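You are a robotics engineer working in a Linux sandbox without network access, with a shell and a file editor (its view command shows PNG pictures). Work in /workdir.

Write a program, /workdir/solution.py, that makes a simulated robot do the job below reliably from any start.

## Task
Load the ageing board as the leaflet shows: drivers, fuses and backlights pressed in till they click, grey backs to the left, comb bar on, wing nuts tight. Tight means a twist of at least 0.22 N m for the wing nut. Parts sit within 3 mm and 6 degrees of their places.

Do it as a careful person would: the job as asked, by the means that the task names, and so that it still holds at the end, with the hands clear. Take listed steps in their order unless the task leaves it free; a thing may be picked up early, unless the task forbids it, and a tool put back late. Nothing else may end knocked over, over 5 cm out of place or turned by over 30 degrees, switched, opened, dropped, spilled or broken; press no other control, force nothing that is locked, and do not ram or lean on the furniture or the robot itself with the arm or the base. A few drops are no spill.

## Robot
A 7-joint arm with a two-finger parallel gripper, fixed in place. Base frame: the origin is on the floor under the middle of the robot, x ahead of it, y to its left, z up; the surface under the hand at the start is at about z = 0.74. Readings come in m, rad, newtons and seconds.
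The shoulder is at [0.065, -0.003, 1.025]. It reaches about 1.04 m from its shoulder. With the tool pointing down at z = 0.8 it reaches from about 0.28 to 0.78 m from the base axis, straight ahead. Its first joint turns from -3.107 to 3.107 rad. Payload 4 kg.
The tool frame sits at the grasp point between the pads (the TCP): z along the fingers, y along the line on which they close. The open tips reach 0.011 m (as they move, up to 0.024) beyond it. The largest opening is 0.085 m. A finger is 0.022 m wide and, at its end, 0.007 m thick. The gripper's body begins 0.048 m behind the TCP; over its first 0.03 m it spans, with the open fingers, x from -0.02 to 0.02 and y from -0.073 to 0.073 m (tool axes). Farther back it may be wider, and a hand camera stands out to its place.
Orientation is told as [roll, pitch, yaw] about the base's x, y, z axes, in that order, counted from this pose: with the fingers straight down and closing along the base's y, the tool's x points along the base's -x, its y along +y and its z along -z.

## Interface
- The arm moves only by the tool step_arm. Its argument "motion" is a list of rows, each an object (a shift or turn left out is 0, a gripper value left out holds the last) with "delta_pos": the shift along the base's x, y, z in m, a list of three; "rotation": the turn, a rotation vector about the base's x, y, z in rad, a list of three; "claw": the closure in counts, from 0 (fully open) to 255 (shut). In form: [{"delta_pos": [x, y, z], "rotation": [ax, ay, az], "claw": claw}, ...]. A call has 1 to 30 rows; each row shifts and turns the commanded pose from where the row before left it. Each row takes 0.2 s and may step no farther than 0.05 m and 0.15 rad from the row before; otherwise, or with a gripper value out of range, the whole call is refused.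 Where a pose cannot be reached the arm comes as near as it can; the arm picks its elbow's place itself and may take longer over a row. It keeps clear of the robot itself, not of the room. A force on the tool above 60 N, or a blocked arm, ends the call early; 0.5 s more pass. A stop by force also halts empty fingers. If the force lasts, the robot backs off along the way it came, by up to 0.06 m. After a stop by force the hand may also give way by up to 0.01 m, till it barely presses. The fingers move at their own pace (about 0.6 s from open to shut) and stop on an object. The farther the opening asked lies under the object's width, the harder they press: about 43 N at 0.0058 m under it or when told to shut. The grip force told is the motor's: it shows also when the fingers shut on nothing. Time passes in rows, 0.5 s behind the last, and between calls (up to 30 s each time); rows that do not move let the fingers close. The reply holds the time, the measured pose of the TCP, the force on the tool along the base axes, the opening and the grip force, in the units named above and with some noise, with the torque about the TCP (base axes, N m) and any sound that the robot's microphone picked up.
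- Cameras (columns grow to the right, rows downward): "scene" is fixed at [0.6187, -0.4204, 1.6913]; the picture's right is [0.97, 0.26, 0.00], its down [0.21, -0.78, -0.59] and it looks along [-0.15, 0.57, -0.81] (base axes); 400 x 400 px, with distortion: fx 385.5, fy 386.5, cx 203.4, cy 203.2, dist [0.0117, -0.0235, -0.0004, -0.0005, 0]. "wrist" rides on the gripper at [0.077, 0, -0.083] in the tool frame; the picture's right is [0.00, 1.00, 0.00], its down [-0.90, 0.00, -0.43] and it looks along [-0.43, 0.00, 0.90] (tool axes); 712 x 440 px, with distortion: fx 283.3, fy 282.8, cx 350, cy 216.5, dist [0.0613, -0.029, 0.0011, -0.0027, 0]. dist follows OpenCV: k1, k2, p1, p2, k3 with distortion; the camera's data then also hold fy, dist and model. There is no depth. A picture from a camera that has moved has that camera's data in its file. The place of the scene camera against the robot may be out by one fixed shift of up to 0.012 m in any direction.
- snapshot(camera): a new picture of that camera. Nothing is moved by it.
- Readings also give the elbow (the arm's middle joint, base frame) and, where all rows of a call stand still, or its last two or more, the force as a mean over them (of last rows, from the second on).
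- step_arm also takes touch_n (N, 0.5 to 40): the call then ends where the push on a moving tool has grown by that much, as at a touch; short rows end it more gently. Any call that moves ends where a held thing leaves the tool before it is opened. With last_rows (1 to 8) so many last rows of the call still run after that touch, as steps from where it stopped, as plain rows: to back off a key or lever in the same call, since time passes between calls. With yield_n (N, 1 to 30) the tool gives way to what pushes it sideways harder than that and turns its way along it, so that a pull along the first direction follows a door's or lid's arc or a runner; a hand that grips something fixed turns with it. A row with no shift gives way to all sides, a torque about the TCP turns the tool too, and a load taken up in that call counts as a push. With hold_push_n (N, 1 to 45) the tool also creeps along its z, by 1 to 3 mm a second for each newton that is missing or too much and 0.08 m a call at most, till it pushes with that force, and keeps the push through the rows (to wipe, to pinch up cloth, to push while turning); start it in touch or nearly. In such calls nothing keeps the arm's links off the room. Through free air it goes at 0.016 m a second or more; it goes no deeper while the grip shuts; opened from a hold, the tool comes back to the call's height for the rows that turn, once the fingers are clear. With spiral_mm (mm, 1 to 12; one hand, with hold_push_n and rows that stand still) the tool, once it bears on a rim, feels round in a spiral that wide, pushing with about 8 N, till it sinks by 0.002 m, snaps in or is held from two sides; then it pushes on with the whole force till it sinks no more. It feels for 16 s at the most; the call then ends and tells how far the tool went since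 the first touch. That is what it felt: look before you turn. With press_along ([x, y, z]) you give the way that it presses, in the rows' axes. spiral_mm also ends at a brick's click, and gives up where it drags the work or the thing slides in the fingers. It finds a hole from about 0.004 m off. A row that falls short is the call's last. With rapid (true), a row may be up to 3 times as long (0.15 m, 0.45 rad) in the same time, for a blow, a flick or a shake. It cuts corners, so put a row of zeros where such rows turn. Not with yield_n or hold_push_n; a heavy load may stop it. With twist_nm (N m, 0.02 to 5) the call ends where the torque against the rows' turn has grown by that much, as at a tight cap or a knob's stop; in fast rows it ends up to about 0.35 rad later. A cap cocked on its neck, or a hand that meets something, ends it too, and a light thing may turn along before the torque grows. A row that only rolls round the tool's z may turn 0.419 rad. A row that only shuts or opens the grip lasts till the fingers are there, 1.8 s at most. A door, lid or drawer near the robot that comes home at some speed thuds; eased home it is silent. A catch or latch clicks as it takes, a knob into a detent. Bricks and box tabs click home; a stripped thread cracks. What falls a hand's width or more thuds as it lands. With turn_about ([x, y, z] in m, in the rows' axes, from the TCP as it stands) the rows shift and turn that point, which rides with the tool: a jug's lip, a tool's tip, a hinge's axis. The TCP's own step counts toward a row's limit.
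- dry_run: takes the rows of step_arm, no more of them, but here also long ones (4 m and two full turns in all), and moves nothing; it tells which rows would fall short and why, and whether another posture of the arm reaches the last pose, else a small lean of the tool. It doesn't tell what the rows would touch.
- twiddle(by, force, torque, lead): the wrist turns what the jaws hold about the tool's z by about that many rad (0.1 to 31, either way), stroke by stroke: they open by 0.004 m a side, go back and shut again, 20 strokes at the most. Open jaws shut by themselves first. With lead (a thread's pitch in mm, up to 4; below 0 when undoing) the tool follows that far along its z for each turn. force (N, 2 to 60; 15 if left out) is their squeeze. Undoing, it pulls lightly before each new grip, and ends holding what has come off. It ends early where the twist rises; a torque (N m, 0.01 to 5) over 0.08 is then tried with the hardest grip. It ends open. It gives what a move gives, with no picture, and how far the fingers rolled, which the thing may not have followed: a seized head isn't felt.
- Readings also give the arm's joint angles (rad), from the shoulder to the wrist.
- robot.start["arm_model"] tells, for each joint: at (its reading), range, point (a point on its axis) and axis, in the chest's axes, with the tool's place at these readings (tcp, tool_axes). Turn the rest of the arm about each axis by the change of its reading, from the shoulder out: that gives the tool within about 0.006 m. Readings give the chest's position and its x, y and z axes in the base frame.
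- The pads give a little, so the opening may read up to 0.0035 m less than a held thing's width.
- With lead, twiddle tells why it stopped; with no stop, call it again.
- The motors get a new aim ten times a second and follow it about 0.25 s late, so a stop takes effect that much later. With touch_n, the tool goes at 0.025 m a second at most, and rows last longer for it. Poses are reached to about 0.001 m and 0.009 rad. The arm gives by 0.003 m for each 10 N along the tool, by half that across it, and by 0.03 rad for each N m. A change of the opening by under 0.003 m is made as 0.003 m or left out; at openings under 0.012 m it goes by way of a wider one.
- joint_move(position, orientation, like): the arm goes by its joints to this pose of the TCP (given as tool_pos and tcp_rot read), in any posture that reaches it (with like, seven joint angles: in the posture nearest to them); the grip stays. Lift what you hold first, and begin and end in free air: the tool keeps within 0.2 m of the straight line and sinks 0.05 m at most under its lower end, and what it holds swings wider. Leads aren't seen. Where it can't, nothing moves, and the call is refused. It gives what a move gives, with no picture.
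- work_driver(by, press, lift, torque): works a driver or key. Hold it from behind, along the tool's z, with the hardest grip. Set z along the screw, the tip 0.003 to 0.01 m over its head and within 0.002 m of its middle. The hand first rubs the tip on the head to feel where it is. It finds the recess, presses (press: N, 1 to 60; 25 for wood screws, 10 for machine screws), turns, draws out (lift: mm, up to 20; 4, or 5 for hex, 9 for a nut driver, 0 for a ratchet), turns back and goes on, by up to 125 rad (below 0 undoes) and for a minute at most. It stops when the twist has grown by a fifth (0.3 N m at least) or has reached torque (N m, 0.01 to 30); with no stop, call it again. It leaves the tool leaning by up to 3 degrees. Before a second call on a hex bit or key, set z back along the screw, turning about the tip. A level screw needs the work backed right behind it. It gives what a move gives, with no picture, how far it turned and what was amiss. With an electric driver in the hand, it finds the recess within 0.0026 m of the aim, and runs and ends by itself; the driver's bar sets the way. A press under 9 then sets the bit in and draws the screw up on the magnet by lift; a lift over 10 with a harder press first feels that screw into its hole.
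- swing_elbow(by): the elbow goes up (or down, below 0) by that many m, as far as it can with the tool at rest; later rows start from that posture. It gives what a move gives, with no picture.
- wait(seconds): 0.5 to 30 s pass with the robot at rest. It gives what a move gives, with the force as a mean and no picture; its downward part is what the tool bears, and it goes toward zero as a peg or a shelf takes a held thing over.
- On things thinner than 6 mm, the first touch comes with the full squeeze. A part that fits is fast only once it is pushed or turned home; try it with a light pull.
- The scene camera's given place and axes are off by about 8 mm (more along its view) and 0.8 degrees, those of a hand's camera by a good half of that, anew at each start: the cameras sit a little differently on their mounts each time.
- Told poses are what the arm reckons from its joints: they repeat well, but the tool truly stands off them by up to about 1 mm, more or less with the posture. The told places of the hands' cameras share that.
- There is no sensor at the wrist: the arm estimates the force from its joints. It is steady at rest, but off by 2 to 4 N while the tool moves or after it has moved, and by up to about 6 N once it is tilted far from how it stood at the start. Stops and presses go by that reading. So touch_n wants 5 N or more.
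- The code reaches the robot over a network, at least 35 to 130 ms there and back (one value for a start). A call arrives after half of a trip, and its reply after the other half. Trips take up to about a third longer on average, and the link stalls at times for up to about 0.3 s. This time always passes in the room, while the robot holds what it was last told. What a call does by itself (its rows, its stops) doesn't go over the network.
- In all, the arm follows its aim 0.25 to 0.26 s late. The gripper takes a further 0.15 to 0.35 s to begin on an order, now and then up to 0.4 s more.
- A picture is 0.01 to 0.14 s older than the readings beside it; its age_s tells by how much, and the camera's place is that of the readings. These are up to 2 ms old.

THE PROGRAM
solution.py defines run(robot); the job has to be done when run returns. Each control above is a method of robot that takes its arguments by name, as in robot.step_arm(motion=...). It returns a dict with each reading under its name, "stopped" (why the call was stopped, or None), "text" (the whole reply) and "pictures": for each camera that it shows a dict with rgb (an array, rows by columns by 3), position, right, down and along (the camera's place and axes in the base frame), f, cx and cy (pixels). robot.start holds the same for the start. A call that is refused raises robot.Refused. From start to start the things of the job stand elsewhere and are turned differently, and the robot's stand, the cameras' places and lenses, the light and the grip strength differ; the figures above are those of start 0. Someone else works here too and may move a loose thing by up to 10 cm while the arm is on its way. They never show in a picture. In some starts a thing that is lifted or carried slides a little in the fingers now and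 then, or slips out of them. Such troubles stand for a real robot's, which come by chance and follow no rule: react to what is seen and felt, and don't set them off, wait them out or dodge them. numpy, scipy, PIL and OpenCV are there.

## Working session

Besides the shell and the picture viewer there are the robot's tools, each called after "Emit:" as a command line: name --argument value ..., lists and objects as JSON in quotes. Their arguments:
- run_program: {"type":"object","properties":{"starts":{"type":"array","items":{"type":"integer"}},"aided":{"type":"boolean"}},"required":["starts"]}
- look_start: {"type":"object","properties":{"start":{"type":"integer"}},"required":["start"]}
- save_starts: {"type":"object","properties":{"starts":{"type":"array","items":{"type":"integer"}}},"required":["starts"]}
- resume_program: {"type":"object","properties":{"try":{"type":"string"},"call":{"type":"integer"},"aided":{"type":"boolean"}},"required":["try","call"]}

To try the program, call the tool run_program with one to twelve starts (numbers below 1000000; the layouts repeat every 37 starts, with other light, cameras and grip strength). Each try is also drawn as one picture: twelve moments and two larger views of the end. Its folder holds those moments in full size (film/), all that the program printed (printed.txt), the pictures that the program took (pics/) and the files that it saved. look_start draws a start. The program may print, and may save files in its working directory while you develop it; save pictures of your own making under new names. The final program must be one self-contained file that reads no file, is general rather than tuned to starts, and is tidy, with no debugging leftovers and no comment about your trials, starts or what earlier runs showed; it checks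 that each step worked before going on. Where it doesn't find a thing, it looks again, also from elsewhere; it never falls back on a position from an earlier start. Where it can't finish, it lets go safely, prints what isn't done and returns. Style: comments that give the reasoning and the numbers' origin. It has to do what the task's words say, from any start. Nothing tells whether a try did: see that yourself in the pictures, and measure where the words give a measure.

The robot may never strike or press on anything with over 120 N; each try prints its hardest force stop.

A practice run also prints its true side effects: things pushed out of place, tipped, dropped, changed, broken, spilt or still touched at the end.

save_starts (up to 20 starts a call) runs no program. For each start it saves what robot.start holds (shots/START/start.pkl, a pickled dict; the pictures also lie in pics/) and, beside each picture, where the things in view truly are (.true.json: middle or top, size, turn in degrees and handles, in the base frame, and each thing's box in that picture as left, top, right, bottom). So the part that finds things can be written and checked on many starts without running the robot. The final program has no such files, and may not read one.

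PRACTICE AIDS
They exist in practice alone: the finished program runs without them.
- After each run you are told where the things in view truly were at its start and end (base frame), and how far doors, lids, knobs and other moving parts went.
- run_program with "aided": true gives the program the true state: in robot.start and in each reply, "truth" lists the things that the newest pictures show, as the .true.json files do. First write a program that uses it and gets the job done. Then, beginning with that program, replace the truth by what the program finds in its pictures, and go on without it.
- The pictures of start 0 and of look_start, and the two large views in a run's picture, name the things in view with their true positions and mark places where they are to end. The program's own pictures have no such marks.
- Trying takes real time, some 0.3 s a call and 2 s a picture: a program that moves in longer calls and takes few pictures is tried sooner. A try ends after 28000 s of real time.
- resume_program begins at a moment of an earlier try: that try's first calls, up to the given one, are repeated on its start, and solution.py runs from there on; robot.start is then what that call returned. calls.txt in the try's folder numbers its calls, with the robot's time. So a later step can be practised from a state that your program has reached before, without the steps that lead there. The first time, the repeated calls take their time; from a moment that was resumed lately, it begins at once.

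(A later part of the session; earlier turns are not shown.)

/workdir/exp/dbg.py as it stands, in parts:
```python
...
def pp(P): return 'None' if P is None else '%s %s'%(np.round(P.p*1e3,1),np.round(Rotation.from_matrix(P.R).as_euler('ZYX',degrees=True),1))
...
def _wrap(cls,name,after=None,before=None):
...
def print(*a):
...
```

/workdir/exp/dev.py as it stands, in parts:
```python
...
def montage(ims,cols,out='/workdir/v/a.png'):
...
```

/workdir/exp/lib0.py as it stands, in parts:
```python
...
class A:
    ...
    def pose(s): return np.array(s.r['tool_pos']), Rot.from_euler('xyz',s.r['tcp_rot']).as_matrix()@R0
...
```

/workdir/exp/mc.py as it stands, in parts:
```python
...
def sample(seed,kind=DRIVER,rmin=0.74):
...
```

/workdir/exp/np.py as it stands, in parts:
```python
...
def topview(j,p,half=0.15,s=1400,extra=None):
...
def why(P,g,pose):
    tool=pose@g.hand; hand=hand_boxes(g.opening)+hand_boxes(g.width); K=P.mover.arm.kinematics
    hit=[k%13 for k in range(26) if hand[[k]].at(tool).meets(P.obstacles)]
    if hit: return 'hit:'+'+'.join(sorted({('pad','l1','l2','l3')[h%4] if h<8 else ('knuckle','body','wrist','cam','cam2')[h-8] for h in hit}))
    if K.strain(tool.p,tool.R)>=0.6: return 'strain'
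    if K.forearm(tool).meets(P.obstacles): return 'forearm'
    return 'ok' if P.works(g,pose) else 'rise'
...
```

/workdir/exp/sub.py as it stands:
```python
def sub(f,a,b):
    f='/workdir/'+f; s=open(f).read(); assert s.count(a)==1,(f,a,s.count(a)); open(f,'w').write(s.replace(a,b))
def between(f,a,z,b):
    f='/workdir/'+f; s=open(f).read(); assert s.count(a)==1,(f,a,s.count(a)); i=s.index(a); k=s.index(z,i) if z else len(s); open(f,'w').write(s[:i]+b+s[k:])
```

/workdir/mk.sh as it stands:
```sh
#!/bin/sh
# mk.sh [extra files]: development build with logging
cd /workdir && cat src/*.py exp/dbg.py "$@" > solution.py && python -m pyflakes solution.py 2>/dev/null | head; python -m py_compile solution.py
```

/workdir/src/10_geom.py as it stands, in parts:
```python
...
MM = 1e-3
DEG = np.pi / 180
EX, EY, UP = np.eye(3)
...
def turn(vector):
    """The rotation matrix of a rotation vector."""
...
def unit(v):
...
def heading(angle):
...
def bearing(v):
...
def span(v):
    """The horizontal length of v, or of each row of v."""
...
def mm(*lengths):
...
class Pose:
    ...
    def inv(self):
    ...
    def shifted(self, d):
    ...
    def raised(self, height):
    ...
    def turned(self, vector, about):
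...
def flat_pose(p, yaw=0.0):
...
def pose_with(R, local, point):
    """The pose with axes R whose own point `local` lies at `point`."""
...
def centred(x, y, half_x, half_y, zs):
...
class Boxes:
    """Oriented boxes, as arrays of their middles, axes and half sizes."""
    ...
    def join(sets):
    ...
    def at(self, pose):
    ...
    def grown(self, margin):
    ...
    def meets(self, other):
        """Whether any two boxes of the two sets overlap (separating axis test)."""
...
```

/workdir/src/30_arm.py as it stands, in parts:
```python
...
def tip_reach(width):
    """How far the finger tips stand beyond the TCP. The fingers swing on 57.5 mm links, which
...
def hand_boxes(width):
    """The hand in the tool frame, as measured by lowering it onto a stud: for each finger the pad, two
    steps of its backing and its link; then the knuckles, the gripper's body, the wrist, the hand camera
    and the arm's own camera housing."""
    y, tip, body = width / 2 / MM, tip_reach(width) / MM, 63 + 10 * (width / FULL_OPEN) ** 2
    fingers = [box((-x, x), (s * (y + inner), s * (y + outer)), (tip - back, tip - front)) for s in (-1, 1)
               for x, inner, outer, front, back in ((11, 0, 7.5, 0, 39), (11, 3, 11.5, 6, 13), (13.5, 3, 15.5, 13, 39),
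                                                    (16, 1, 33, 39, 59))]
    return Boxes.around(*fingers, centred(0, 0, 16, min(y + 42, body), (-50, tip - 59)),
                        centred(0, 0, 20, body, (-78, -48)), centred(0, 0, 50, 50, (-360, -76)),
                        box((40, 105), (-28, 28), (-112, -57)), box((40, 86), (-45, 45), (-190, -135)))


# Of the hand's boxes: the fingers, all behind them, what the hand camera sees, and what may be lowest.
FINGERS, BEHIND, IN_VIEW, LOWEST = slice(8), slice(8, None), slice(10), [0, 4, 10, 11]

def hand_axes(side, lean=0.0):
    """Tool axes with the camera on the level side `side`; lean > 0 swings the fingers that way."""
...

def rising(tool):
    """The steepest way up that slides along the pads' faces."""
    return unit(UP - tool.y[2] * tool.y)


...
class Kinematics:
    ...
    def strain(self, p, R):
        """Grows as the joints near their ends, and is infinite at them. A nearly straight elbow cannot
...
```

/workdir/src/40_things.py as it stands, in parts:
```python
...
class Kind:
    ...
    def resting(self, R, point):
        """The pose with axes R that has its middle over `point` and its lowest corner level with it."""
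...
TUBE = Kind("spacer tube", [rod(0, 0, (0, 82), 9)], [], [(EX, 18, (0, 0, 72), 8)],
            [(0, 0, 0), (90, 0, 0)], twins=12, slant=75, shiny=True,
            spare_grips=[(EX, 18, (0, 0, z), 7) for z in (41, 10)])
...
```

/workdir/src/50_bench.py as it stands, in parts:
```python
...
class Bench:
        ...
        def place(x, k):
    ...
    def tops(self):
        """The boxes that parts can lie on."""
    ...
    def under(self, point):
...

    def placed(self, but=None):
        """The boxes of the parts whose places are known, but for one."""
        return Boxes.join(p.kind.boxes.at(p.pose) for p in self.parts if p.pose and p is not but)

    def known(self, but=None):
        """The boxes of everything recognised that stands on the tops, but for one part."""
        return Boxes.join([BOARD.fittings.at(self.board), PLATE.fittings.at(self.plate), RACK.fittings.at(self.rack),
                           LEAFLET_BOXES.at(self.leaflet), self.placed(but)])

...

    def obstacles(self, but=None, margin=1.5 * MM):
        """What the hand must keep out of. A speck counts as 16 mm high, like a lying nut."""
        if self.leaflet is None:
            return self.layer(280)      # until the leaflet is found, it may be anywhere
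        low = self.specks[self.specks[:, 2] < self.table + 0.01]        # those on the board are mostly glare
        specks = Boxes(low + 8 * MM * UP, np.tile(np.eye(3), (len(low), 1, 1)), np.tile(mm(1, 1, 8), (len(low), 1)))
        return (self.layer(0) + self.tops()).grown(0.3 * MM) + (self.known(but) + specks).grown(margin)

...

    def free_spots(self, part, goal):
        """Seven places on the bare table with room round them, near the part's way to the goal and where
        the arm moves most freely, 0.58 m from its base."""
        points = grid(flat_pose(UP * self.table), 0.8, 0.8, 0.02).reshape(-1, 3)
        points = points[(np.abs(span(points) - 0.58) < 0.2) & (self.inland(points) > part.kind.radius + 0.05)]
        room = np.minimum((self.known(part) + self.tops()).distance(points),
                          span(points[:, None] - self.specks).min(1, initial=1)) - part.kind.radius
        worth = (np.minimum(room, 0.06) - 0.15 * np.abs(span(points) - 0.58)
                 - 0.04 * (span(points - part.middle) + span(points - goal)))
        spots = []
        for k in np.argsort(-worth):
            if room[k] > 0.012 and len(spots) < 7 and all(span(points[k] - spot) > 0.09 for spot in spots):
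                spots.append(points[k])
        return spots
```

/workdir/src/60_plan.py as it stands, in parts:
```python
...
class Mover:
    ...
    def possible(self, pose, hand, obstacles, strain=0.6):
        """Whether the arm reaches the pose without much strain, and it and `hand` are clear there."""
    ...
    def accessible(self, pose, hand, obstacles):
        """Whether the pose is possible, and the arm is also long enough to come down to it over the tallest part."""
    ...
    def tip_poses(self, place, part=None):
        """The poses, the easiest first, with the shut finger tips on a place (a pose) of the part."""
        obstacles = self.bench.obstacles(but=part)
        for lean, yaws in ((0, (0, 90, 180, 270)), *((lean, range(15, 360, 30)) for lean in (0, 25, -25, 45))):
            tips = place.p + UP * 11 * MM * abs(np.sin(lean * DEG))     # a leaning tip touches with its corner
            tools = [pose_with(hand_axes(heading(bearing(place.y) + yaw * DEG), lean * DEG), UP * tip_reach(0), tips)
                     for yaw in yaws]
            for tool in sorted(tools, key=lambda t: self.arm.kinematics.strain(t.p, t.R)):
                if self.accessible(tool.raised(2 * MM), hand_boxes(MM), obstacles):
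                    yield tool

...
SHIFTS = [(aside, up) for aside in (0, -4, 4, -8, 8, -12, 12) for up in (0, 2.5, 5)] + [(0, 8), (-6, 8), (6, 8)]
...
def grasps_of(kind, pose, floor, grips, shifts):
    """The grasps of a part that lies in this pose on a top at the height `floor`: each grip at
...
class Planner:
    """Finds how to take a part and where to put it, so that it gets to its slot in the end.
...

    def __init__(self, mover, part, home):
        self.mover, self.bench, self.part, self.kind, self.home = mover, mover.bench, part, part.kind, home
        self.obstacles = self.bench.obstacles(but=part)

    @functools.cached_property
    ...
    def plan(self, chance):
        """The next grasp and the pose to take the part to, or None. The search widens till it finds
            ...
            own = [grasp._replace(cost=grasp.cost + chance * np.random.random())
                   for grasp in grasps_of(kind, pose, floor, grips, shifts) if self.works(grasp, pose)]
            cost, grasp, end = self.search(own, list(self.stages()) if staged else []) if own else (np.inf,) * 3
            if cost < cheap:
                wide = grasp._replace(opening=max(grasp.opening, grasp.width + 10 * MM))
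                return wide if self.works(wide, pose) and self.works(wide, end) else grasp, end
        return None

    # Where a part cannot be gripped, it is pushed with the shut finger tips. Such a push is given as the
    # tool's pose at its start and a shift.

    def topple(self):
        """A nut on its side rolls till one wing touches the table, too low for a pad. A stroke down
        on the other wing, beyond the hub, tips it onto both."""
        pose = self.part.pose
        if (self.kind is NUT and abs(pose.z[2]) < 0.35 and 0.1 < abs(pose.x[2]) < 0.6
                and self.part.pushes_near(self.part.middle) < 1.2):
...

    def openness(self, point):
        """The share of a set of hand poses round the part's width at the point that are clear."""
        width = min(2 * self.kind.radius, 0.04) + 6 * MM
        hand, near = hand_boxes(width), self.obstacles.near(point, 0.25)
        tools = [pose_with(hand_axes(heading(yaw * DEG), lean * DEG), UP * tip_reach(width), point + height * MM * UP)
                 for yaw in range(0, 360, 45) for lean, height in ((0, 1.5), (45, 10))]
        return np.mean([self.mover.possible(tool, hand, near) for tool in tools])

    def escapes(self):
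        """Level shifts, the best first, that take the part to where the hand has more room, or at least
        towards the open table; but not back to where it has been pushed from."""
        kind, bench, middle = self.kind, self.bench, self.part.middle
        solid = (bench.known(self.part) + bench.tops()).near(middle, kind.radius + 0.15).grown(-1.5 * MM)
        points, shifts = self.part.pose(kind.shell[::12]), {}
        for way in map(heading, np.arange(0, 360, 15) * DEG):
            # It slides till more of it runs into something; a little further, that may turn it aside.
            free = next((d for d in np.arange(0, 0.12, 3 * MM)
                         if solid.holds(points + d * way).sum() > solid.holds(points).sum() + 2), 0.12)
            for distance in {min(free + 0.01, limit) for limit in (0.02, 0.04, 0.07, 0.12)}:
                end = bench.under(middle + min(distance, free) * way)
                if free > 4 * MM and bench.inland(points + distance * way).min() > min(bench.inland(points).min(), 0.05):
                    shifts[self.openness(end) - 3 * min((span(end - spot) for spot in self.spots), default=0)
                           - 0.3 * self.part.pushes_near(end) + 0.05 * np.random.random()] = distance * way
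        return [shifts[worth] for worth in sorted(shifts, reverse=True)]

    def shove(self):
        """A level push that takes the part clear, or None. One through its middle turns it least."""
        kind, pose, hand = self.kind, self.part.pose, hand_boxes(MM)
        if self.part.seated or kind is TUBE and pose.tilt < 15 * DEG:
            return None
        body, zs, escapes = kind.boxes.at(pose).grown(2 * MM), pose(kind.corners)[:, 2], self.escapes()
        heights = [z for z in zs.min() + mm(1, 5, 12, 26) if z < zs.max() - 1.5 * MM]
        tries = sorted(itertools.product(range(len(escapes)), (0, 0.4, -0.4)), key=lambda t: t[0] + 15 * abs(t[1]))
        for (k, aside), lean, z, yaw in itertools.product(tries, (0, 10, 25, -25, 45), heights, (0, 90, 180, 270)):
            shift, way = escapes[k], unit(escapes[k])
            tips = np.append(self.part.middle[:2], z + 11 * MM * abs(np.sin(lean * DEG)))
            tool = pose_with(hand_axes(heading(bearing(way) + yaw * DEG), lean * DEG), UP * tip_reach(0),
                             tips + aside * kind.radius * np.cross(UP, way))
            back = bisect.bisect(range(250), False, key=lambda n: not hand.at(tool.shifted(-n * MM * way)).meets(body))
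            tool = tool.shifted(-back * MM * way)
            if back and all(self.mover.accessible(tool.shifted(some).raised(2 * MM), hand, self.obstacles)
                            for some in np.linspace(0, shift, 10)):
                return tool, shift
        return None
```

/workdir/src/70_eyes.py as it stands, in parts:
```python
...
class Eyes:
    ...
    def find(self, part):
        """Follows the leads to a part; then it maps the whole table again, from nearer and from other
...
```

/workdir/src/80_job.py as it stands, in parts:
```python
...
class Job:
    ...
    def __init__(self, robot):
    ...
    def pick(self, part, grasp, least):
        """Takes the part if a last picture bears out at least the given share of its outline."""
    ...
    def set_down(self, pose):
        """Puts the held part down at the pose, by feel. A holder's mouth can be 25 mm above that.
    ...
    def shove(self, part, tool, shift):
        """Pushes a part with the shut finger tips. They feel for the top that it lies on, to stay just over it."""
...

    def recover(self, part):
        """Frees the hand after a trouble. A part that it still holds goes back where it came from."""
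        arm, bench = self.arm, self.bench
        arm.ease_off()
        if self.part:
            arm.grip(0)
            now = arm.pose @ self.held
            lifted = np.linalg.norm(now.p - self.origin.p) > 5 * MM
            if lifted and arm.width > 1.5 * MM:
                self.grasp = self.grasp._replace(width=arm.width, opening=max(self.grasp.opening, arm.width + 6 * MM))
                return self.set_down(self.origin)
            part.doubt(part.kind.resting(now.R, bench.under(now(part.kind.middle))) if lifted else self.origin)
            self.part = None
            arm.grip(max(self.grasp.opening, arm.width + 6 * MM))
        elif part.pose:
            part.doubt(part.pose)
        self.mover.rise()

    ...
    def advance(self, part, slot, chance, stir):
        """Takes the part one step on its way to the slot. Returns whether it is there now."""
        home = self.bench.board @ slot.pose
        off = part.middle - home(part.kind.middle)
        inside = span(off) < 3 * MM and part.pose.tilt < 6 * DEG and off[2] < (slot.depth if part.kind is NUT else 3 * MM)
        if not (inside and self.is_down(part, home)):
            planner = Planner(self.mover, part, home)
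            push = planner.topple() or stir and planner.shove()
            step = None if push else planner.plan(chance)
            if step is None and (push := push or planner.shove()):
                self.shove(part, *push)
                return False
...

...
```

```bash
cd /workdir && cat > exp/t48.py <<'EOF'
exec(open('/workdir/exp/mc.py').read())
ims=[]
for seed in map(int,sys.argv[1:]):
    j,p,slot=sample(seed); b=j.bench; HOME[0]=b.board@slot.pose; P=Planner(j.mover,p,HOME[0])
    G=list(grasps_of(p.kind,p.pose,b.under(p.middle)[2],p.kind.grips+p.kind.spare_grips,SHIFTS[:1]))
    d=P.shove()
    print(seed,pp(p.pose),len(G),collections.Counter(why(P,g,p.pose) for g in G).most_common(6),d and (d[1]*1e3).round())
    im=topview(j,p,0.25,700,d and p.kind.boxes.at(p.pose.shifted(d[1]))+hand_boxes(MM)[[0,4,9]].at(d[0])); cv2.putText(im,str(seed),(5,20),0,0.5,(0,0,255),1); ims.append(im)
montage(ims,4)
EOF
python exp/t48.py 20 62 71 86 127 170 176 248
```

```text
20 [860.1 235.1 746.4] [ 1.8  0.  90. ] 88 [('hit:body+knuckle+l3+wrist', 10), ('strain', 7), ('hit:body+cam+knuckle+l1+wrist', 5), ('hit:cam+cam2+pad+wrist', 4), ('hit:pad', 4), ('hit:pad+wrist', 4)] [-17.  10.   0.]
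62 [881.7 228.8 746.4] [84.8  0.  90. ] 88 [('strain', 31), ('hit:wrist', 11), ('hit:cam+cam2+wrist', 10), ('hit:body+wrist', 8), ('hit:cam2+wrist', 7), ('hit:body+cam2+wrist', 6)] None
71 [838.8 276.5 746.7] [75.4  0.  90. ] 88 [('strain', 51), ('hit:wrist', 23), ('hit:cam+cam2+wrist', 5), ('hit:cam2+wrist', 3), ('hit:cam+cam2', 3), ('hit:cam', 3)] [-61.  35.   0.]
86 [875.6 204.2 746.4] [-49.7   0.   90. ] 88 [('strain', 20), ('hit:wrist', 13), ('hit:body+knuckle+wrist', 8), ('hit:body+cam+cam2+knuckle+l3+wrist', 8), ('hit:body+wrist', 6), ('hit:body+knuckle+l3+wrist', 5)] [-10. -17.   0.]
127 [825.9 235.6 746.7] [-67.   0.  90.] 88 [('strain', 15), ('hit:body+cam+cam2+knuckle+l2+l3+wrist', 13), ('hit:body+knuckle+l1+l3+wrist', 10), ('hit:cam', 5), ('hit:body+knuckle+l2+l3+wrist', 5), ('hit:body+pad+wrist', 4)] [-10. -39.   0.]
170 [884.  156.7 746.4] [172.9   0.   90. ] 88 [('strain', 46), ('hit:body+wrist', 17), ('hit:wrist', 7), ('hit:cam+wrist', 6), ('hit:body+cam+wrist', 3), ('hit:body+cam2+wrist', 3)] [ 49. -49.   0.]
176 [882.4 215.3 746.4] [129.5  -0.   90. ] 88 [('strain', 24), ('hit:wrist', 19), ('hit:body+wrist', 10), ('hit:cam2+wrist', 9), ('hit:body+cam2+wrist', 9), ('hit:body+cam+cam2+wrist', 6)] None
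248 [826.6 185.7 746.4] [119.5   0.   90. ] 88 [('strain', 14), ('hit:body+cam+cam2+knuckle+l2+l3+pad+wrist', 10), ('hit:wrist', 6), ('hit:body+knuckle+l1+l3+wrist', 6), ('hit:body+wrist', 4), ('hit:body+knuckle+wrist', 4)] None
```

View /workdir/v/a.png

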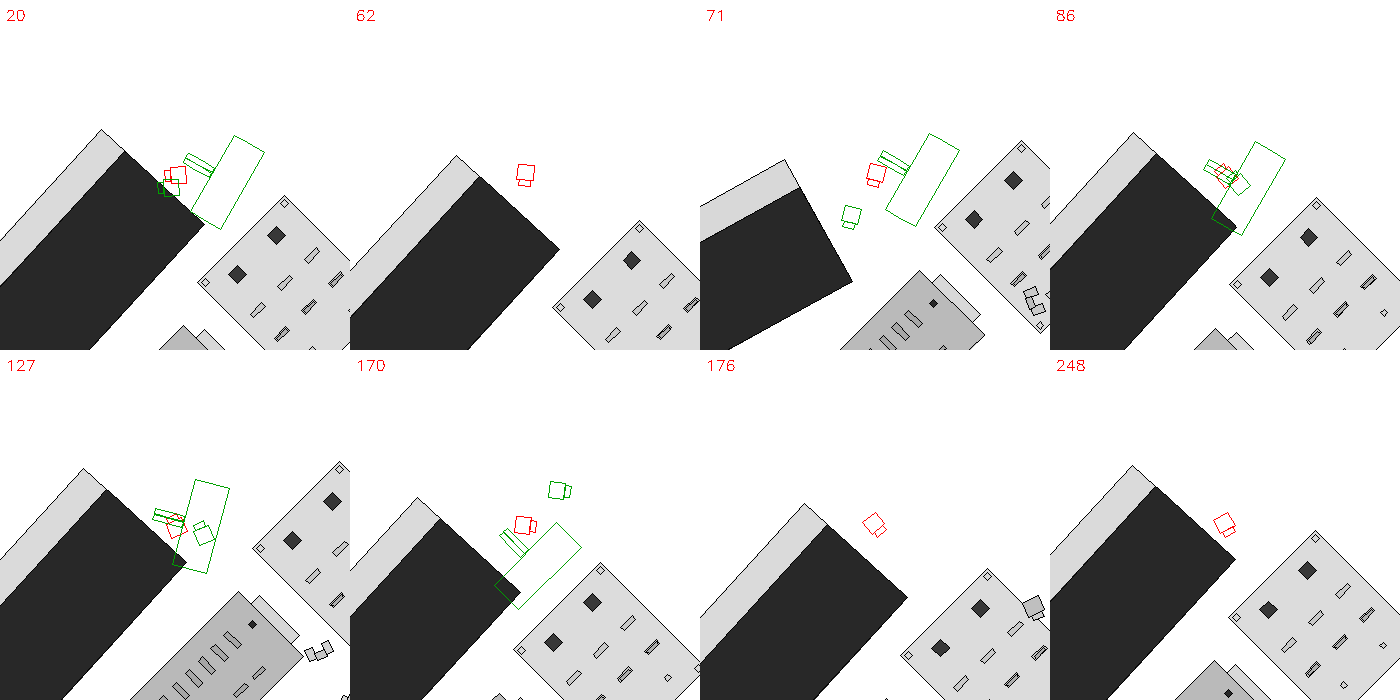

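```bash
cd /workdir && cat > /tmp/e.py <<'EOF'
exec(open('/workdir/exp/sub.py').read())
f='src/30_arm.py'
sub(f,'''    steps of its backing and its link; then the knuckles, the gripper's body, the wrist, the hand camera
    and the arm's own camera housing."""''','''    steps of its backing and its link; then the knuckles, the gripper's body, the round wrist (two boxes
    crosswise), the hand camera and the arm's own camera housing."""''')
sub(f,'''centred(0, 0, 20, body, (-78, -48)), centred(0, 0, 50, 50, (-360, -76)),
''','''centred(0, 0, 20, body, (-78, -48)),
                        centred(0, 0, 50, 36, (-360, -76)), centred(0, 0, 36, 50, (-360, -76)),
''')
sub(f,'[0, 4, 10, 11]','[0, 4, 10, 12]')
sub(f,'''def rising(tool):''','''def tips_at(R, point):
    """The tool's pose with axes R that has the shut finger tips (22 by 15 mm) standing on the point.
    If they lean, they stand on a corner."""
    return pose_with(R, UP * tip_reach(0), point + UP * (np.abs(R[2, :2]) @ mm(11, 7.5)))


def rising(tool):''')
f='src/60_plan.py'
between(f,'            tips = place.p + UP * 11','            for tool in sorted(tools','''            tools = [tips_at(hand_axes(heading(bearing(place.y) + yaw * DEG), lean * DEG), place.p) for yaw in yaws]
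''')
sub(f,'''    def __init__(self, mover, part, home):
        self.mover, self.bench, self.part, self.kind, self.home = mover, mover.bench, part, part.kind, home
        self.obstacles = self.bench.obstacles(but=part)
''','''    def __init__(self, mover, part, home, without=()):
        self.mover, self.bench, self.part, self.kind, self.home = mover, mover.bench, part, part.kind, home
        self.obstacles = self.bench.obstacles(part, *without)
''')
sub(f,'self.bench.obstacles(but=part)','self.bench.obstacles(part)')
sub(f,'''    # Where a part cannot be gripped, it is pushed''','''    def blocker(self):
        """A tube that stands in the way of every plan, or None. Far out the hand has to lean, and
        cannot get at a part behind the tubes."""
        tubes = [p for p in self.bench.parts if p.kind is TUBE and p is not self.part and p.pose and not p.fitted]
        tubes.sort(key=lambda tube: span(tube.middle - self.part.middle))
        for some in [[tube] for tube in tubes] + [tubes] * (len(tubes) > 1):
            if Planner(self.mover, self.part, self.home, some).plan(0):
                return some[0]
        return None

    # Where a part cannot be gripped, it is pushed''')
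between(f,'    def openness(self, point):','    def escapes(self):','''    def openness(self, point):
        """The share of the directions in which the fingers could close on the part at the point."""
        width = min(2 * self.kind.radius, 0.04) + 6 * MM
        hand, near = hand_boxes(width), self.obstacles.near(point, 0.3)

        def clear(yaw, lean):
            tips = point + UP * (1.5 * MM + 11 * MM * np.sin(lean))
            return self.mover.possible(pose_with(hand_axes(heading(yaw), lean), UP * tip_reach(width), tips), hand, near)

        return np.mean([any(clear((yaw + back) * DEG, lean * DEG) for lean in (0, 25, 45) for back in (0, 180))
                        for yaw in range(0, 180, 20)])

''')
sub(f,"- 3 * min((span(end - spot) for spot in self.spots), default=0)","- 2 * min((span(end - spot) for spot in self.spots), default=0)")
between(f,'    def shove(self):',None,'''    def pushers(self, way, point):
        """Tool axes, the most upright first, for a push along `way` from near the point. A flat side of
        the tips faces the part. The hand may lean any way, but not far over the part, which would jam it."""
        tilts = [0 * UP] + [heading(side * DEG) * lean * DEG for lean in (12, 24, 36, 48) for side in range(0, 360, 20)]
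        axes = [turn(tilt) @ hand_axes(heading(bearing(way) + yaw * DEG)) for tilt in tilts for yaw in (0, 90, 180, 270)]
        tools = [tips_at(R, point) for R in axes if R[:, 2] @ way > 0.6 * R[2, 2]]
        strains = self.mover.arm.kinematics.strain(np.array([t.p for t in tools]), np.array([t.R for t in tools]))
        near = self.obstacles.near(point, 0.4)
        return [t.R for t, strain in zip(tools, strains) if strain < 0.6 and not hand_boxes(MM).at(t).meets(near)]

    def shove(self):
        """A level push that takes the part clear, or None. One through its middle turns it least."""
        kind, pose, middle, hand = self.kind, self.part.pose, self.part.middle, hand_boxes(MM)
        if self.part.seated or kind is TUBE and pose.tilt < 15 * DEG:
            return None
        body, corners = kind.boxes.at(pose).grown(2 * MM), pose(kind.corners)
        heights = [z for z in corners[:, 2].min() + mm(1, 5, 12, 26) if z < corners[:, 2].max() - 1.5 * MM]
        tries = [(k + 6 * abs(aside), shift, aside) for k, shift in enumerate(self.escapes()) for aside in (0, 1, -1)]
        for _, shift, aside in sorted(tries, key=lambda t: t[0]) if heights else ():
            way = unit(shift)
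            tips = middle * [1, 1, 0] + 0.4 * aside * kind.radius * np.cross(UP, way)
            behind = tips + way * (((corners - middle) @ way).min() - 8 * MM) + UP * (heights[-1] + 2 * MM)
            for R, z in itertools.product(self.pushers(way, behind)[:40], heights):
                tool = tips_at(R, tips + UP * z)
                back = bisect.bisect(range(250), False, key=lambda n: not hand.at(tool.shifted(-n * MM * way)).meets(body))
                tool = tool.shifted(-back * MM * way)
                if back and all(self.mover.accessible(tool.shifted(some).raised(2 * MM), hand, self.obstacles)
                                for some in np.linspace(0, shift, 10)):
                    return tool, shift
        return None
''')
f='src/50_bench.py'
sub(f,'''    def placed(self, but=None):
        """The boxes of the parts whose places are known, but for one."""
        return Boxes.join(p.kind.boxes.at(p.pose) for p in self.parts if p.pose and p is not but)

    def known(self, but=None):
        """The boxes of everything recognised that stands on the tops, but for one part."""''','''    def placed(self, *but):
        """The boxes of the parts whose places are known, but for some."""
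        return Boxes.join(p.kind.boxes.at(p.pose) for p in self.parts if p.pose and p not in but)

    def known(self, *but):
        """The boxes of everything recognised that stands on the tops, but for some parts."""''')
sub(f,'self.placed(but)])','self.placed(*but)])')
sub(f,'def obstacles(self, but=None, margin','def obstacles(self, *but, margin')
sub(f,'(self.known(but) + specks)','(self.known(*but) + specks)')
sub(f,'''    def free_spots(self, part, goal):
        """Seven places on the bare table with room round them, near''','''    def free_spots(self, part, goal, ample=0.06):
        """Seven places on the bare table with `ample` room round them, near''')
sub(f,'np.minimum(room, 0.06)','np.minimum(room, ample)')
f='src/80_job.py'
sub(f,'''    def recover(self, part):
        """Frees the hand after a trouble. A part that it still holds goes back where it came from."""
        arm, bench = self.arm, self.bench
''','''    def put_aside(self, tube):
        """Stands a tube that is in the way on the table, as far from everything as the hand is long."""
        for spot in self.bench.free_spots(tube, tube.middle, 0.15):
            if step := Planner(self.mover, tube, flat_pose(spot)).plan(0):
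                try:
                    self.pick(tube, step[0], 0.58)
                    self.set_down(step[1])
                except Trouble:
                    self.recover(tube)
                return self.eyes.find(tube)
        return False

    def recover(self, part):
        """Frees the hand after a trouble. A part that it still holds goes back where it came from."""
        arm, bench, part = self.arm, self.bench, self.part or part
''')
sub(f,'''            if step is None and (push := push or planner.shove()):''','''            if not (push or step) and (tube := planner.blocker()) and self.put_aside(tube):
                return False
            if step is None and (push := push or planner.shove()):''')
EOF
python /tmp/e.py; sed -i 's/(but=part)/(part)/g; s/(but=p)/(p)/g' src/*.py exp/*.py; grep -n "but=" src/*.py exp/*.py; sed -i "s/hit=\[k%13 for k in range(26)/hit=[k%14 for k in range(28)/; s/('knuckle','body','wrist','cam','cam2')/('knuckle','body','wrist','wrist','cam','cam2')/" exp/np.py
cat > exp/mc2.py <<'EOF'
exec(open('/workdir/exp/mc.py').read())
def simulate(j,p,slot,seed,ims=None):
    rng=np.random.default_rng(seed); b=j.bench; out=[]; HOME[0]=b.board@slot.pose
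    for _ in range(8):
        t=time.time(); P=Planner(j.mover,p,HOME[0])
        if P.plan(0): return out+['PLAN']
        if tube:=P.blocker():
            for spot in b.free_spots(tube,tube.middle,0.15):
                if step:=Planner(j.mover,tube,flat_pose(spot)).plan(0):
                    tube.pose=flat_pose(spot); out.append('TUBE%s%s(%.0fs)'%('' if np.allclose(step[1].p,spot) else '?',(b.board.inv()(spot)[:2]*1e3).round(),time.time()-t)); break
            else: out.append('tubestuck')
            if step: continue
        d=P.shove()
        if ims is not None: ims.append(topview(j,p,0.25,600,d and p.kind.boxes.at(p.pose.shifted(d[1]))+hand_boxes(MM)[[0,4,9]].at(d[0])))
        if not d: return out+['STUCK']
        out.append('push%s/%.0f(%.0fs)'%((d[1][:2]*1e3).round(),np.arccos(-d[0].z[2])/DEG,time.time()-t)); p.pushed_at.append(p.middle)
        solid=(b.known(p)+b.tops()); w=unit(d[1]); L=np.linalg.norm(d[1])*rng.uniform(0.6,1); da=rng.uniform(-30,30)*DEG
        for k in range(int(L/MM)):
            q=p.pose.shifted(w*MM).turned(UP*da*MM/L,p.middle)
            if p.kind.boxes.at(q).grown(-0.5*MM).meets(solid): break
            p.pose=q
        p.pose=p.kind.resting(p.pose.R,b.under(p.middle))
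    return out+['LOOP']
if sys.argv[0].endswith('mc2.py'):
  ims=[]
  for seed in map(int,sys.argv[1:]):
    j,p,slot=sample(seed); print(seed,'r=%.3f'%span(p.middle),*simulate(j,p,slot,seed,ims),flush=True)
  if ims: montage(ims[:20],5)
EOF
export OMP_NUM_THREADS=1; A=$(grep -hv ok /tmp/m0.txt | cut -d' ' -f1); B=$(grep -hv ok /tmp/m1.txt | cut -d' ' -f1); time (python exp/mc2.py $A > /tmp/n0.txt 2>&1 & python exp/mc2.py $B > /tmp/n1.txt 2>&1; wait); cat /tmp/n0.txt /tmp/n1.txt
```

```text
0 r=0.813 TUBE[-539.  -59.](5s) PLAN
9 r=0.899 TUBE[ 530. -145.](7s) PLAN
17 r=0.845 TUBE[-540. -109.](3s) PLAN
20 r=0.888 push[-14.  14.]/36(7s) push[-8. 14.]/36(7s) push[14. 14.]/36(8s) push[-11.  11.]/48(8s) push[-11.  11.]/48(8s) push[-11.  11.]/48(8s) push[-11.  11.]/48(8s) push[-11.  11.]/48(8s) LOOP
22 r=0.784 TUBE[ 522. -138.](3s) PLAN
25 r=0.789 TUBE[-547.  -45.](3s) PLAN
60 r=0.883 TUBE[-539.  -59.](5s) PLAN
62 r=0.925 push[-19.   5.]/48(7s) push[-19.   5.]/48(7s) push[-13.  13.]/48(7s) push[-11.  11.]/48(7s) push[-11.  11.]/48(8s) push[-11.  11.]/48(8s) push[-11.  11.]/48(8s) push[-11.  11.]/48(8s) LOOP
71 r=0.896 push[-28. -28.]/36(6s) PLAN
72 r=0.781 TUBE[-539.  -59.](3s) PLAN
80 r=0.752 TUBE[-546. -115.](4s) PLAN
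84 r=0.862 PLAN
86 r=0.886 push[-39.  10.]/36(7s) push[-4. 15.]/24(7s) push[14. 14.]/24(7s) push[-8. 14.]/36(8s) STUCK
103 r=0.858 TUBE[-547.  -45.](3s) PLAN
113 r=0.880 TUBE[-540. -109.](6s) PLAN
121 r=0.810 TUBE[-547.  -45.](6s) PLAN
124 r=0.854 TUBE[ 522. -138.](3s) PLAN
126 r=0.898 PLAN
127 r=0.844 push[-61. -35.]/36(6s) push[-14. -14.]/24(6s) push[-28. -28.]/24(6s) PLAN
138 r=0.885 TUBE[-539.  -59.](3s) PLAN
144 r=0.905 TUBE[-539.  -59.](6s) PLAN
147 r=0.887 TUBE[ 530. -145.](6s) PLAN
148 r=0.794 TUBE[-538. -121.](7s) PLAN
149 r=0.895 TUBE[-540. -109.](7s) PLAN
151 r=0.869 TUBE[-547.  -45.](4s) PLAN
160 r=0.808 TUBE[-538. -121.](7s) PLAN
166 r=0.779 TUBE[ 522. -138.](4s) PLAN
168 r=0.898 TUBE[-539.  -59.](3s) PLAN
169 r=0.909 TUBE[-547.  -45.](3s) PLAN
170 r=0.902 push[ -0. -70.]/36(6s) PLAN
176 r=0.922 push[ 28. -28.]/48(6s) push[ 28. -28.]/48(6s) PLAN
179 r=0.895 TUBE[-540. -109.](6s) PLAN
187 r=0.812 TUBE[-547.  -45.](4s) PLAN
201 r=0.799 TUBE[ 530. -145.](6s) PLAN
204 r=0.902 PLAN
205 r=0.833 TUBE[-547.  -45.](3s) PLAN
209 r=0.825 TUBE[-540. -109.](3s) PLAN
229 r=0.918 TUBE[-547.  -45.](5s) PLAN
235 r=0.917 PLAN
237 r=0.835 TUBE[ 530. -145.](8s) PLAN
247 r=0.897 TUBE[-547.  -45.](5s) PLAN
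248 r=0.861 push[-20.   0.]/36(7s) push[-14.   8.]/36(8s) STUCK
270 r=0.913 PLAN
273 r=0.906 TUBE[ 530. -145.](7s) PLAN
279 r=0.869 TUBE[ 530. -145.](6s) PLAN
299 r=0.893 TUBE[-540. -109.](6s) TUBE[-540.   32.](3s) PLAN
real	5m30.701s
user	8m42.219s
sys	0m3.036s
```

```bash
cd /workdir && cat > /tmp/e.py <<'EOF'
exec(open('/workdir/exp/sub.py').read())
f='src/60_plan.py'
sub(f,"for lean in (12, 24, 36, 48) for side in range(0, 360, 20)]","for lean in range(12, 61, 12) for side in range(0, 360, 15)]")
sub(f,"R[:, 2] @ way > 0.6 * R[2, 2]]","R[:, 2] @ way > np.tan(50 * DEG) * R[2, 2]]")
sub(f,"The hand may lean any way, but not far over the part, which would jam it.","The hand may lean any way, but over the part by 50 degrees at most, or it would jam it.")
f='src/80_job.py'
sub(f,"free_spots(tube, tube.middle, 0.15)","free_spots(tube, tube.middle, 0.1)")
sub(f,"on the table, as far from everything as the hand is long.","on the table, with room for the hand all round it.")
EOF
python /tmp/e.py; sed -i 's/tube.middle,0.15)/tube.middle,0.1)/' exp/mc2.py; export OMP_NUM_THREADS=1; time (python exp/mc2.py 0 17 25 80 71 127 170 176 > /tmp/n0.txt 2>&1 & sleep 20; python exp/mc2.py 20 62 86 248 > /tmp/n1.txt 2>&1; wait); cat /tmp/n0.txt /tmp/n1.txt
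```

```text
0 r=0.813 TUBE[-539.  -59.](5s) PLAN
17 r=0.845 TUBE[-540. -109.](3s) PLAN
25 r=0.789 TUBE[-547.  -45.](3s) PLAN
80 r=0.752 TUBE[-546. -115.](4s) PLAN
71 r=0.896 push[-68. -18.]/36(6s) PLAN
127 r=0.844 push[-35. -61.]/36(6s) push[-49. -49.]/24(6s) PLAN
170 r=0.902 push[-10. -39.]/36(6s) PLAN
176 r=0.922 push[ 14. -14.]/48(8s) push[ 49. -49.]/48(6s) PLAN
20 r=0.888 push[-17.  10.]/48(8s) push[-14. -14.]/48(8s) push[-14. -14.]/48(8s) push[-14. -14.]/48(8s) push[-11.  11.]/36(10s) STUCK
62 r=0.925 push[ 14. -14.]/48(9s) push[ 49. -49.]/48(7s) push[  -0. -120.]/48(5s) PLAN
86 r=0.886 push[-28. -28.]/36(8s) push[ 28. -28.]/36(7s) PLAN
248 r=0.861 push[-28. -28.]/36(7s) push[-20.   0.]/24(10s) TUBE[-546. -115.](9s) TUBE[-292.  224.](7s) PLAN
real	2m27.277s
user	3m20.411s
sys	0m1.046s
```

```bash
cd /workdir && cat >> exp/dbg.py <<'EOF'
_wrap(Planner,'blocker',lambda r,s:'  blocker %s'%(r and pp(r.pose)))
_wrap(Job,'put_aside',lambda r,s,t:'  put_aside %s %s'%(r,pp(t.pose)))
EOF
./mk.sh; cat sm.py
```

```text
import sys,re,glob
# sm.py run...: one line for each slot that had a trouble
for pat in sys.argv[1:]:
  for d in sorted(glob.glob('/workdir/runs/%s*'%pat)):
    t=open(d+'/log.txt').read(); last=re.findall(r' t=(\d+)',t)
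    print('##',d.split('/')[-1],'t',last[-1],'unwinds',t.count('UNWIND'),'forcestops',t.count('passed its limit'),'Traceback'*('Traceback' in t))
    for sec in t.split('\n== ')[1:]:
        L=sec.split('\n'); ev=[]; n=None; n0=None; best=None
        for l in L[1:]:
            m=re.match(r'    #(\d+)',l)
            if m: n=m[1]; n0=n0 or n; continue
            if l.startswith('  DROP'): ev.append('DROP'+l.split()[1][0])
            elif l.startswith('  !!'):
                x=re.sub(r".*Trouble\(.",'',l); x=re.sub(r'a move was stopped: (stopped in row \d+: )?|; the comm.*|.\)$','',x)
                x='slip' if 'left the tool' in x and 'harness' not in x else None if 'harness' in x else '!'+re.sub(r'the (\w+ )?(driver|fuse( of the \w+ zone)?|backlight( \d)?|wing nut|spacer tube|comb bar) ?','',x)[:26]
                if x and (not ev or ev[-1].split('#')[0]!=x): ev.append(x+'#'+str(n))
            elif l.startswith('  drag'): ev.append('noshove' if 'None' in l else 'SHOVE')
            elif l.startswith('  topple'): ev.append('TOPPLE')
            elif l.startswith('  examine'): ev.append('x')
            elif l.startswith('  match'):
                m=re.search(r'score (\S+) \[(.*?)\] \[(.*?)\]',l); s=float(m[1])
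                if s>0.3 and ev and (ev[-1]=='x' or ev[-1][0]=='x' and s>float(ev[-1][1:4])): ev[-1]='x%3.0f'%(s*100) if 0 else 'x%.2f'%s
            elif l.startswith('  plan'):
                m=re.search(r'w=(\d+)/\d+ d=(\S+) yaw \S+ lean (\S+) roll (\S+) -> (\w+) yaw \S+ lean (\S+)',l)
                ev.append('(w%s d%s %s%s>%s%s)'%(m[1],m[2],m[3],'' if abs(int(m[4]))<5 else 'r'+m[4],m[6],m[5][0]) if m else 'NOPLAN')
            elif l.startswith('  seat') and ' False ' in l: ev.append('miss')
            elif l.startswith('  push_home'): ev.append('push'+l.split()[1][0])
            elif l.startswith('FAILED'): ev.append('FAILED')
        if any(e[0] in '!mpFNsS' for e in ev) or sum(e[0]=='x' for e in ev)>1+sum(e[0]=='(' for e in ev):
            out=[]
            for e in ev:
                if len(out)<22: out.append(e)
            print('  %s #%s:'%(L[0].replace('backlight','card').replace('of the ',''),n0),' '.join(out) ,'...'+ev[-1] if len(ev)>22 else '')
```

Emit:
run_program --starts '[125,129,120,124]'

```text
start 125: the program ran to its end; ended at 1690 s after 888 calls; force stops 0; side effects: none; picture: runs/033_start125/film.png
truly, at the start (base frame, m): blue comb bar middle [0.296, 0.35, 0.747], turned -34.0 degrees; silver spacer tube middle [0.719, 0.274, 0.785], turned -45.0 degrees; silver spacer tube middle [0.776, 0.217, 0.785], turned -45.0 degrees; white plug-in backlight middle [0.247, 0.63, 0.786], turned -45.0 degrees; white plug-in backlight middle [0.255, 0.727, 0.786], turned -45.0 degrees; white plug-in backlight middle [0.241, 0.529, 0.786], turned -45.0 degrees; green plug-in backlight middle [0.149, 0.621, 0.786], turned -45.0 degrees; green plug-in backlight middle [0.347, 0.636, 0.786], turned -45.0 degrees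; green plug-in backlight middle [0.201, 0.676, 0.786], turned -45.0 degrees; orange plug-in backlight middle [0.301, 0.682, 0.786], turned -45.0 degrees; orange plug-in backlight middle [0.294, 0.583, 0.786], turned -45.0 degrees; orange plug-in backlight middle [0.195, 0.575, 0.786], turned -45.0 degrees; green driver block middle [0.395, 0.373, 0.747], turned -99.0 degrees; orange driver block middle [0.659, 0.286, 0.75], turned -45.0 degrees; white driver block middle [0.828, 0.241, 0.747], turned 63.0 degrees; purple fuse middle [0.633, 0.208, 0.757], turned -45.0 degrees
truly, at the end (base frame, m): blue comb bar middle [0.501, 0.43, 0.851], turned 135.0 degrees; silver spacer tube middle [0.401, 0.529, 0.803], turned -45.0 degrees; silver spacer tube middle [0.6, 0.331, 0.803], turned -48.0 degrees; white plug-in backlight middle [0.445, 0.485, 0.806], turned -45.0 degrees; white plug-in backlight middle [0.464, 0.466, 0.806], turned -45.0 degrees; white plug-in backlight middle [0.427, 0.504, 0.806], turned -45.0 degrees; green plug-in backlight middle [0.5, 0.43, 0.806], turned -45.0 degrees; green plug-in backlight middle [0.482, 0.448, 0.807], turned -45.0 degrees; green plug-in backlight middle [0.519, 0.411, 0.806], turned -45.0 degrees; orange plug-in backlight middle [0.574, 0.356, 0.807], turned -45.0 degrees; orange plug-in backlight middle [0.537, 0.393, 0.806], turned -45.0 degrees; orange plug-in backlight middle [0.556, 0.375, 0.807], turned -45.0 degrees; green driver block middle [0.449, 0.402, 0.779], turned -45.0 degrees; orange driver block middle [0.504, 0.347, 0.779], turned 135.0 degrees; white driver block middle [0.394, 0.457, 0.779], turned 135.0 degrees; purple fuse middle [0.419, 0.432, 0.775], turned 135.0 degrees
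The board is loaded.

start 129: the program ran to its end; ended at 1919 s after 1062 calls; force stops 0; side effects: none; picture: runs/033_start129/film.png
truly, at the start (base frame, m): blue comb bar middle [0.416, 0.194, 0.747], turned -23.0 degrees; silver spacer tube middle [0.79, 0.132, 0.785], turned -45.0 degrees; silver spacer tube middle [0.846, 0.076, 0.785], turned -45.0 degrees; white plug-in backlight middle [0.317, 0.489, 0.786], turned -45.0 degrees; white plug-in backlight middle [0.326, 0.586, 0.786], turned -45.0 degrees; white plug-in backlight middle [0.312, 0.388, 0.786], turned -45.0 degrees; green plug-in backlight middle [0.22, 0.48, 0.786], turned -45.0 degrees; green plug-in backlight middle [0.418, 0.494, 0.786], turned -45.0 degrees; green plug-in backlight middle [0.271, 0.535, 0.786], turned -45.0 degrees; orange plug-in backlight middle [0.372, 0.54, 0.786], turned -45.0 degrees; orange plug-in backlight middle [0.365, 0.441, 0.786], turned -45.0 degrees; orange plug-in backlight middle [0.266, 0.434, 0.786], turned -45.0 degrees; green driver block middle [0.586, 0.059, 0.747], turned 152.0 degrees; orange driver block middle [0.843, 0.279, 0.747], turned -102.0 degrees; white driver block middle [0.772, 0.221, 0.747], turned 27.0 degrees; purple fuse middle [0.703, 0.067, 0.757], turned -45.0 degrees
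truly, at the end (base frame, m): blue comb bar middle [0.572, 0.289, 0.851], turned -45.0 degrees; silver spacer tube middle [0.472, 0.388, 0.803], turned -46.0 degrees; silver spacer tube middle [0.67, 0.189, 0.803], turned -105.0 degrees; white plug-in backlight middle [0.516, 0.344, 0.806], turned -45.0 degrees; white plug-in backlight middle [0.534, 0.325, 0.806], turned -45.0 degrees; white plug-in backlight middle [0.497, 0.362, 0.806], turned -45.0 degrees; green plug-in backlight middle [0.571, 0.288, 0.806], turned -45.0 degrees; green plug-in backlight middle [0.553, 0.307, 0.806], turned -45.0 degrees; green plug-in backlight middle [0.589, 0.27, 0.806], turned -45.0 degrees; orange plug-in backlight middle [0.645, 0.215, 0.806], turned -45.0 degrees; orange plug-in backlight middle [0.608, 0.251, 0.806], turned -45.0 degrees; orange plug-in backlight middle [0.626, 0.233, 0.806], turned -45.0 degrees; green driver block middle [0.52, 0.261, 0.779], turned -45.0 degrees; orange driver block middle [0.575, 0.206, 0.779], turned -45.0 degrees; white driver block middle [0.465, 0.316, 0.779], turned -45.0 degrees; purple fuse middle [0.49, 0.291, 0.775], turned -45.0 degrees
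The board is loaded.

start 120: the program ran to its end; ended at 1598 s after 875 calls; force stops 0; side effects: none; picture: runs/033_start120/film.png
truly, at the start (base frame, m): blue comb bar middle [0.445, 0.093, 0.747], turned 134.0 degrees; silver spacer tube middle [0.79, 0.062, 0.785], turned -45.0 degrees; silver spacer tube middle [0.846, 0.005, 0.785], turned -45.0 degrees; white plug-in backlight middle [0.317, 0.418, 0.786], turned -45.0 degrees; white plug-in backlight middle [0.326, 0.515, 0.786], turned -45.0 degrees; white plug-in backlight middle [0.312, 0.317, 0.786], turned -45.0 degrees; green plug-in backlight middle [0.22, 0.409, 0.786], turned -45.0 degrees; green plug-in backlight middle [0.418, 0.423, 0.786], turned -45.0 degrees; green plug-in backlight middle [0.271, 0.464, 0.786], turned -45.0 degrees; orange plug-in backlight middle [0.372, 0.469, 0.786], turned -45.0 degrees; orange plug-in backlight middle [0.365, 0.37, 0.786], turned -45.0 degrees; orange plug-in backlight middle [0.266, 0.363, 0.786], turned -45.0 degrees; green driver block middle [0.884, -0.164, 0.747], turned -17.0 degrees; orange driver block middle [0.616, 0.004, 0.747], turned -34.0 degrees; white driver block middle [0.75, 0.228, 0.747], turned 96.0 degrees; purple fuse middle [0.703, -0.004, 0.757], turned -45.0 degrees
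truly, at the end (base frame, m): blue comb bar middle [0.572, 0.217, 0.851], turned 135.0 degrees; silver spacer tube middle [0.472, 0.317, 0.803], turned -46.0 degrees; silver spacer tube middle [0.67, 0.119, 0.803], turned 45.0 degrees; white plug-in backlight middle [0.516, 0.273, 0.806], turned -45.0 degrees; white plug-in backlight middle [0.534, 0.254, 0.806], turned -45.0 degrees; white plug-in backlight middle [0.498, 0.291, 0.806], turned -45.0 degrees; green plug-in backlight middle [0.571, 0.217, 0.807], turned -45.0 degrees; green plug-in backlight middle [0.553, 0.236, 0.807], turned -45.0 degrees; green plug-in backlight middle [0.59, 0.199, 0.807], turned -45.0 degrees; orange plug-in backlight middle [0.644, 0.144, 0.806], turned -45.0 degrees; orange plug-in backlight middle [0.608, 0.181, 0.806], turned -45.0 degrees; orange plug-in backlight middle [0.626, 0.162, 0.806], turned -45.0 degrees; green driver block middle [0.52, 0.19, 0.779], turned -45.0 degrees; orange driver block middle [0.575, 0.135, 0.779], turned -45.0 degrees; white driver block middle [0.465, 0.245, 0.779], turned -45.0 degrees; purple fuse middle [0.49, 0.22, 0.775], turned -45.0 degrees
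The board is loaded.

start 124: the program ran to its end; ended at 216 s after 125 calls; force stops 0; side effects: none; picture: runs/033_start124/film.png
truly, at the start (base frame, m): blue comb bar middle [0.364, 0.253, 0.747], turned -35.0 degrees; silver spacer tube middle [0.754, 0.168, 0.785], turned -45.0 degrees; silver spacer tube middle [0.811, 0.111, 0.785], turned -45.0 degrees; white plug-in backlight middle [0.282, 0.524, 0.786], turned -45.0 degrees; white plug-in backlight middle [0.291, 0.621, 0.786], turned -45.0 degrees; white plug-in backlight middle [0.277, 0.423, 0.786], turned -45.0 degrees; green plug-in backlight middle [0.185, 0.515, 0.786], turned -45.0 degrees; green plug-in backlight middle [0.383, 0.529, 0.786], turned -45.0 degrees; green plug-in backlight middle [0.236, 0.57, 0.786], turned -45.0 degrees; orange plug-in backlight middle [0.337, 0.575, 0.786], turned -45.0 degrees; orange plug-in backlight middle [0.33, 0.476, 0.786], turned -45.0 degrees; orange plug-in backlight middle [0.231, 0.469, 0.786], turned -45.0 degrees; green driver block middle [0.724, 0.3, 0.747], turned -171.0 degrees; orange driver block middle [0.871, 0.3, 0.747], turned 145.0 degrees; white driver block middle [0.783, 0.145, 0.751], turned -180.0 degrees; purple fuse middle [0.668, 0.102, 0.757], turned -45.0 degrees
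truly, at the end (base frame, m): blue comb bar middle [0.364, 0.253, 0.747], turned -35.0 degrees; silver spacer tube middle [0.14, 0.699, 0.781], turned 0.0 degrees; white plug-in backlight middle [0.282, 0.524, 0.786], turned -45.0 degrees; white plug-in backlight middle [0.291, 0.621, 0.786], turned -45.0 degrees; white plug-in backlight middle [0.277, 0.423, 0.786], turned -45.0 degrees; green plug-in backlight middle [0.185, 0.515, 0.786], turned -45.0 degrees; green plug-in backlight middle [0.383, 0.529, 0.786], turned -45.0 degrees; green plug-in backlight middle [0.236, 0.57, 0.786], turned -45.0 degrees; orange plug-in backlight middle [0.337, 0.575, 0.786], turned -45.0 degrees; orange plug-in backlight middle [0.33, 0.476, 0.786], turned -45.0 degrees; orange plug-in backlight middle [0.231, 0.469, 0.786], turned -45.0 degrees; green driver block middle [0.724, 0.3, 0.747], turned -171.0 degrees; wing nut middle [0.635, 0.076, 0.752], turned -169.0 degrees; ageing leaflet middle [0.64, 0.604, 0.873], turned -45.0 degrees
Stopped: index -1 is out of bounds for axis 0 with size 0.
Not done: white driver, green driver, orange driver, fuse of the white zone, fuse of the green zone, fuse of the orange zone, white backlight 1, white backlight 2, white backlight 3, green backlight 1, green backlight 2, green backlight 3, orange backlight 1, orange backlight 2, orange backlight 3, left spacer tube, right spacer tube, comb bar, left wing nut, right wing nut
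```

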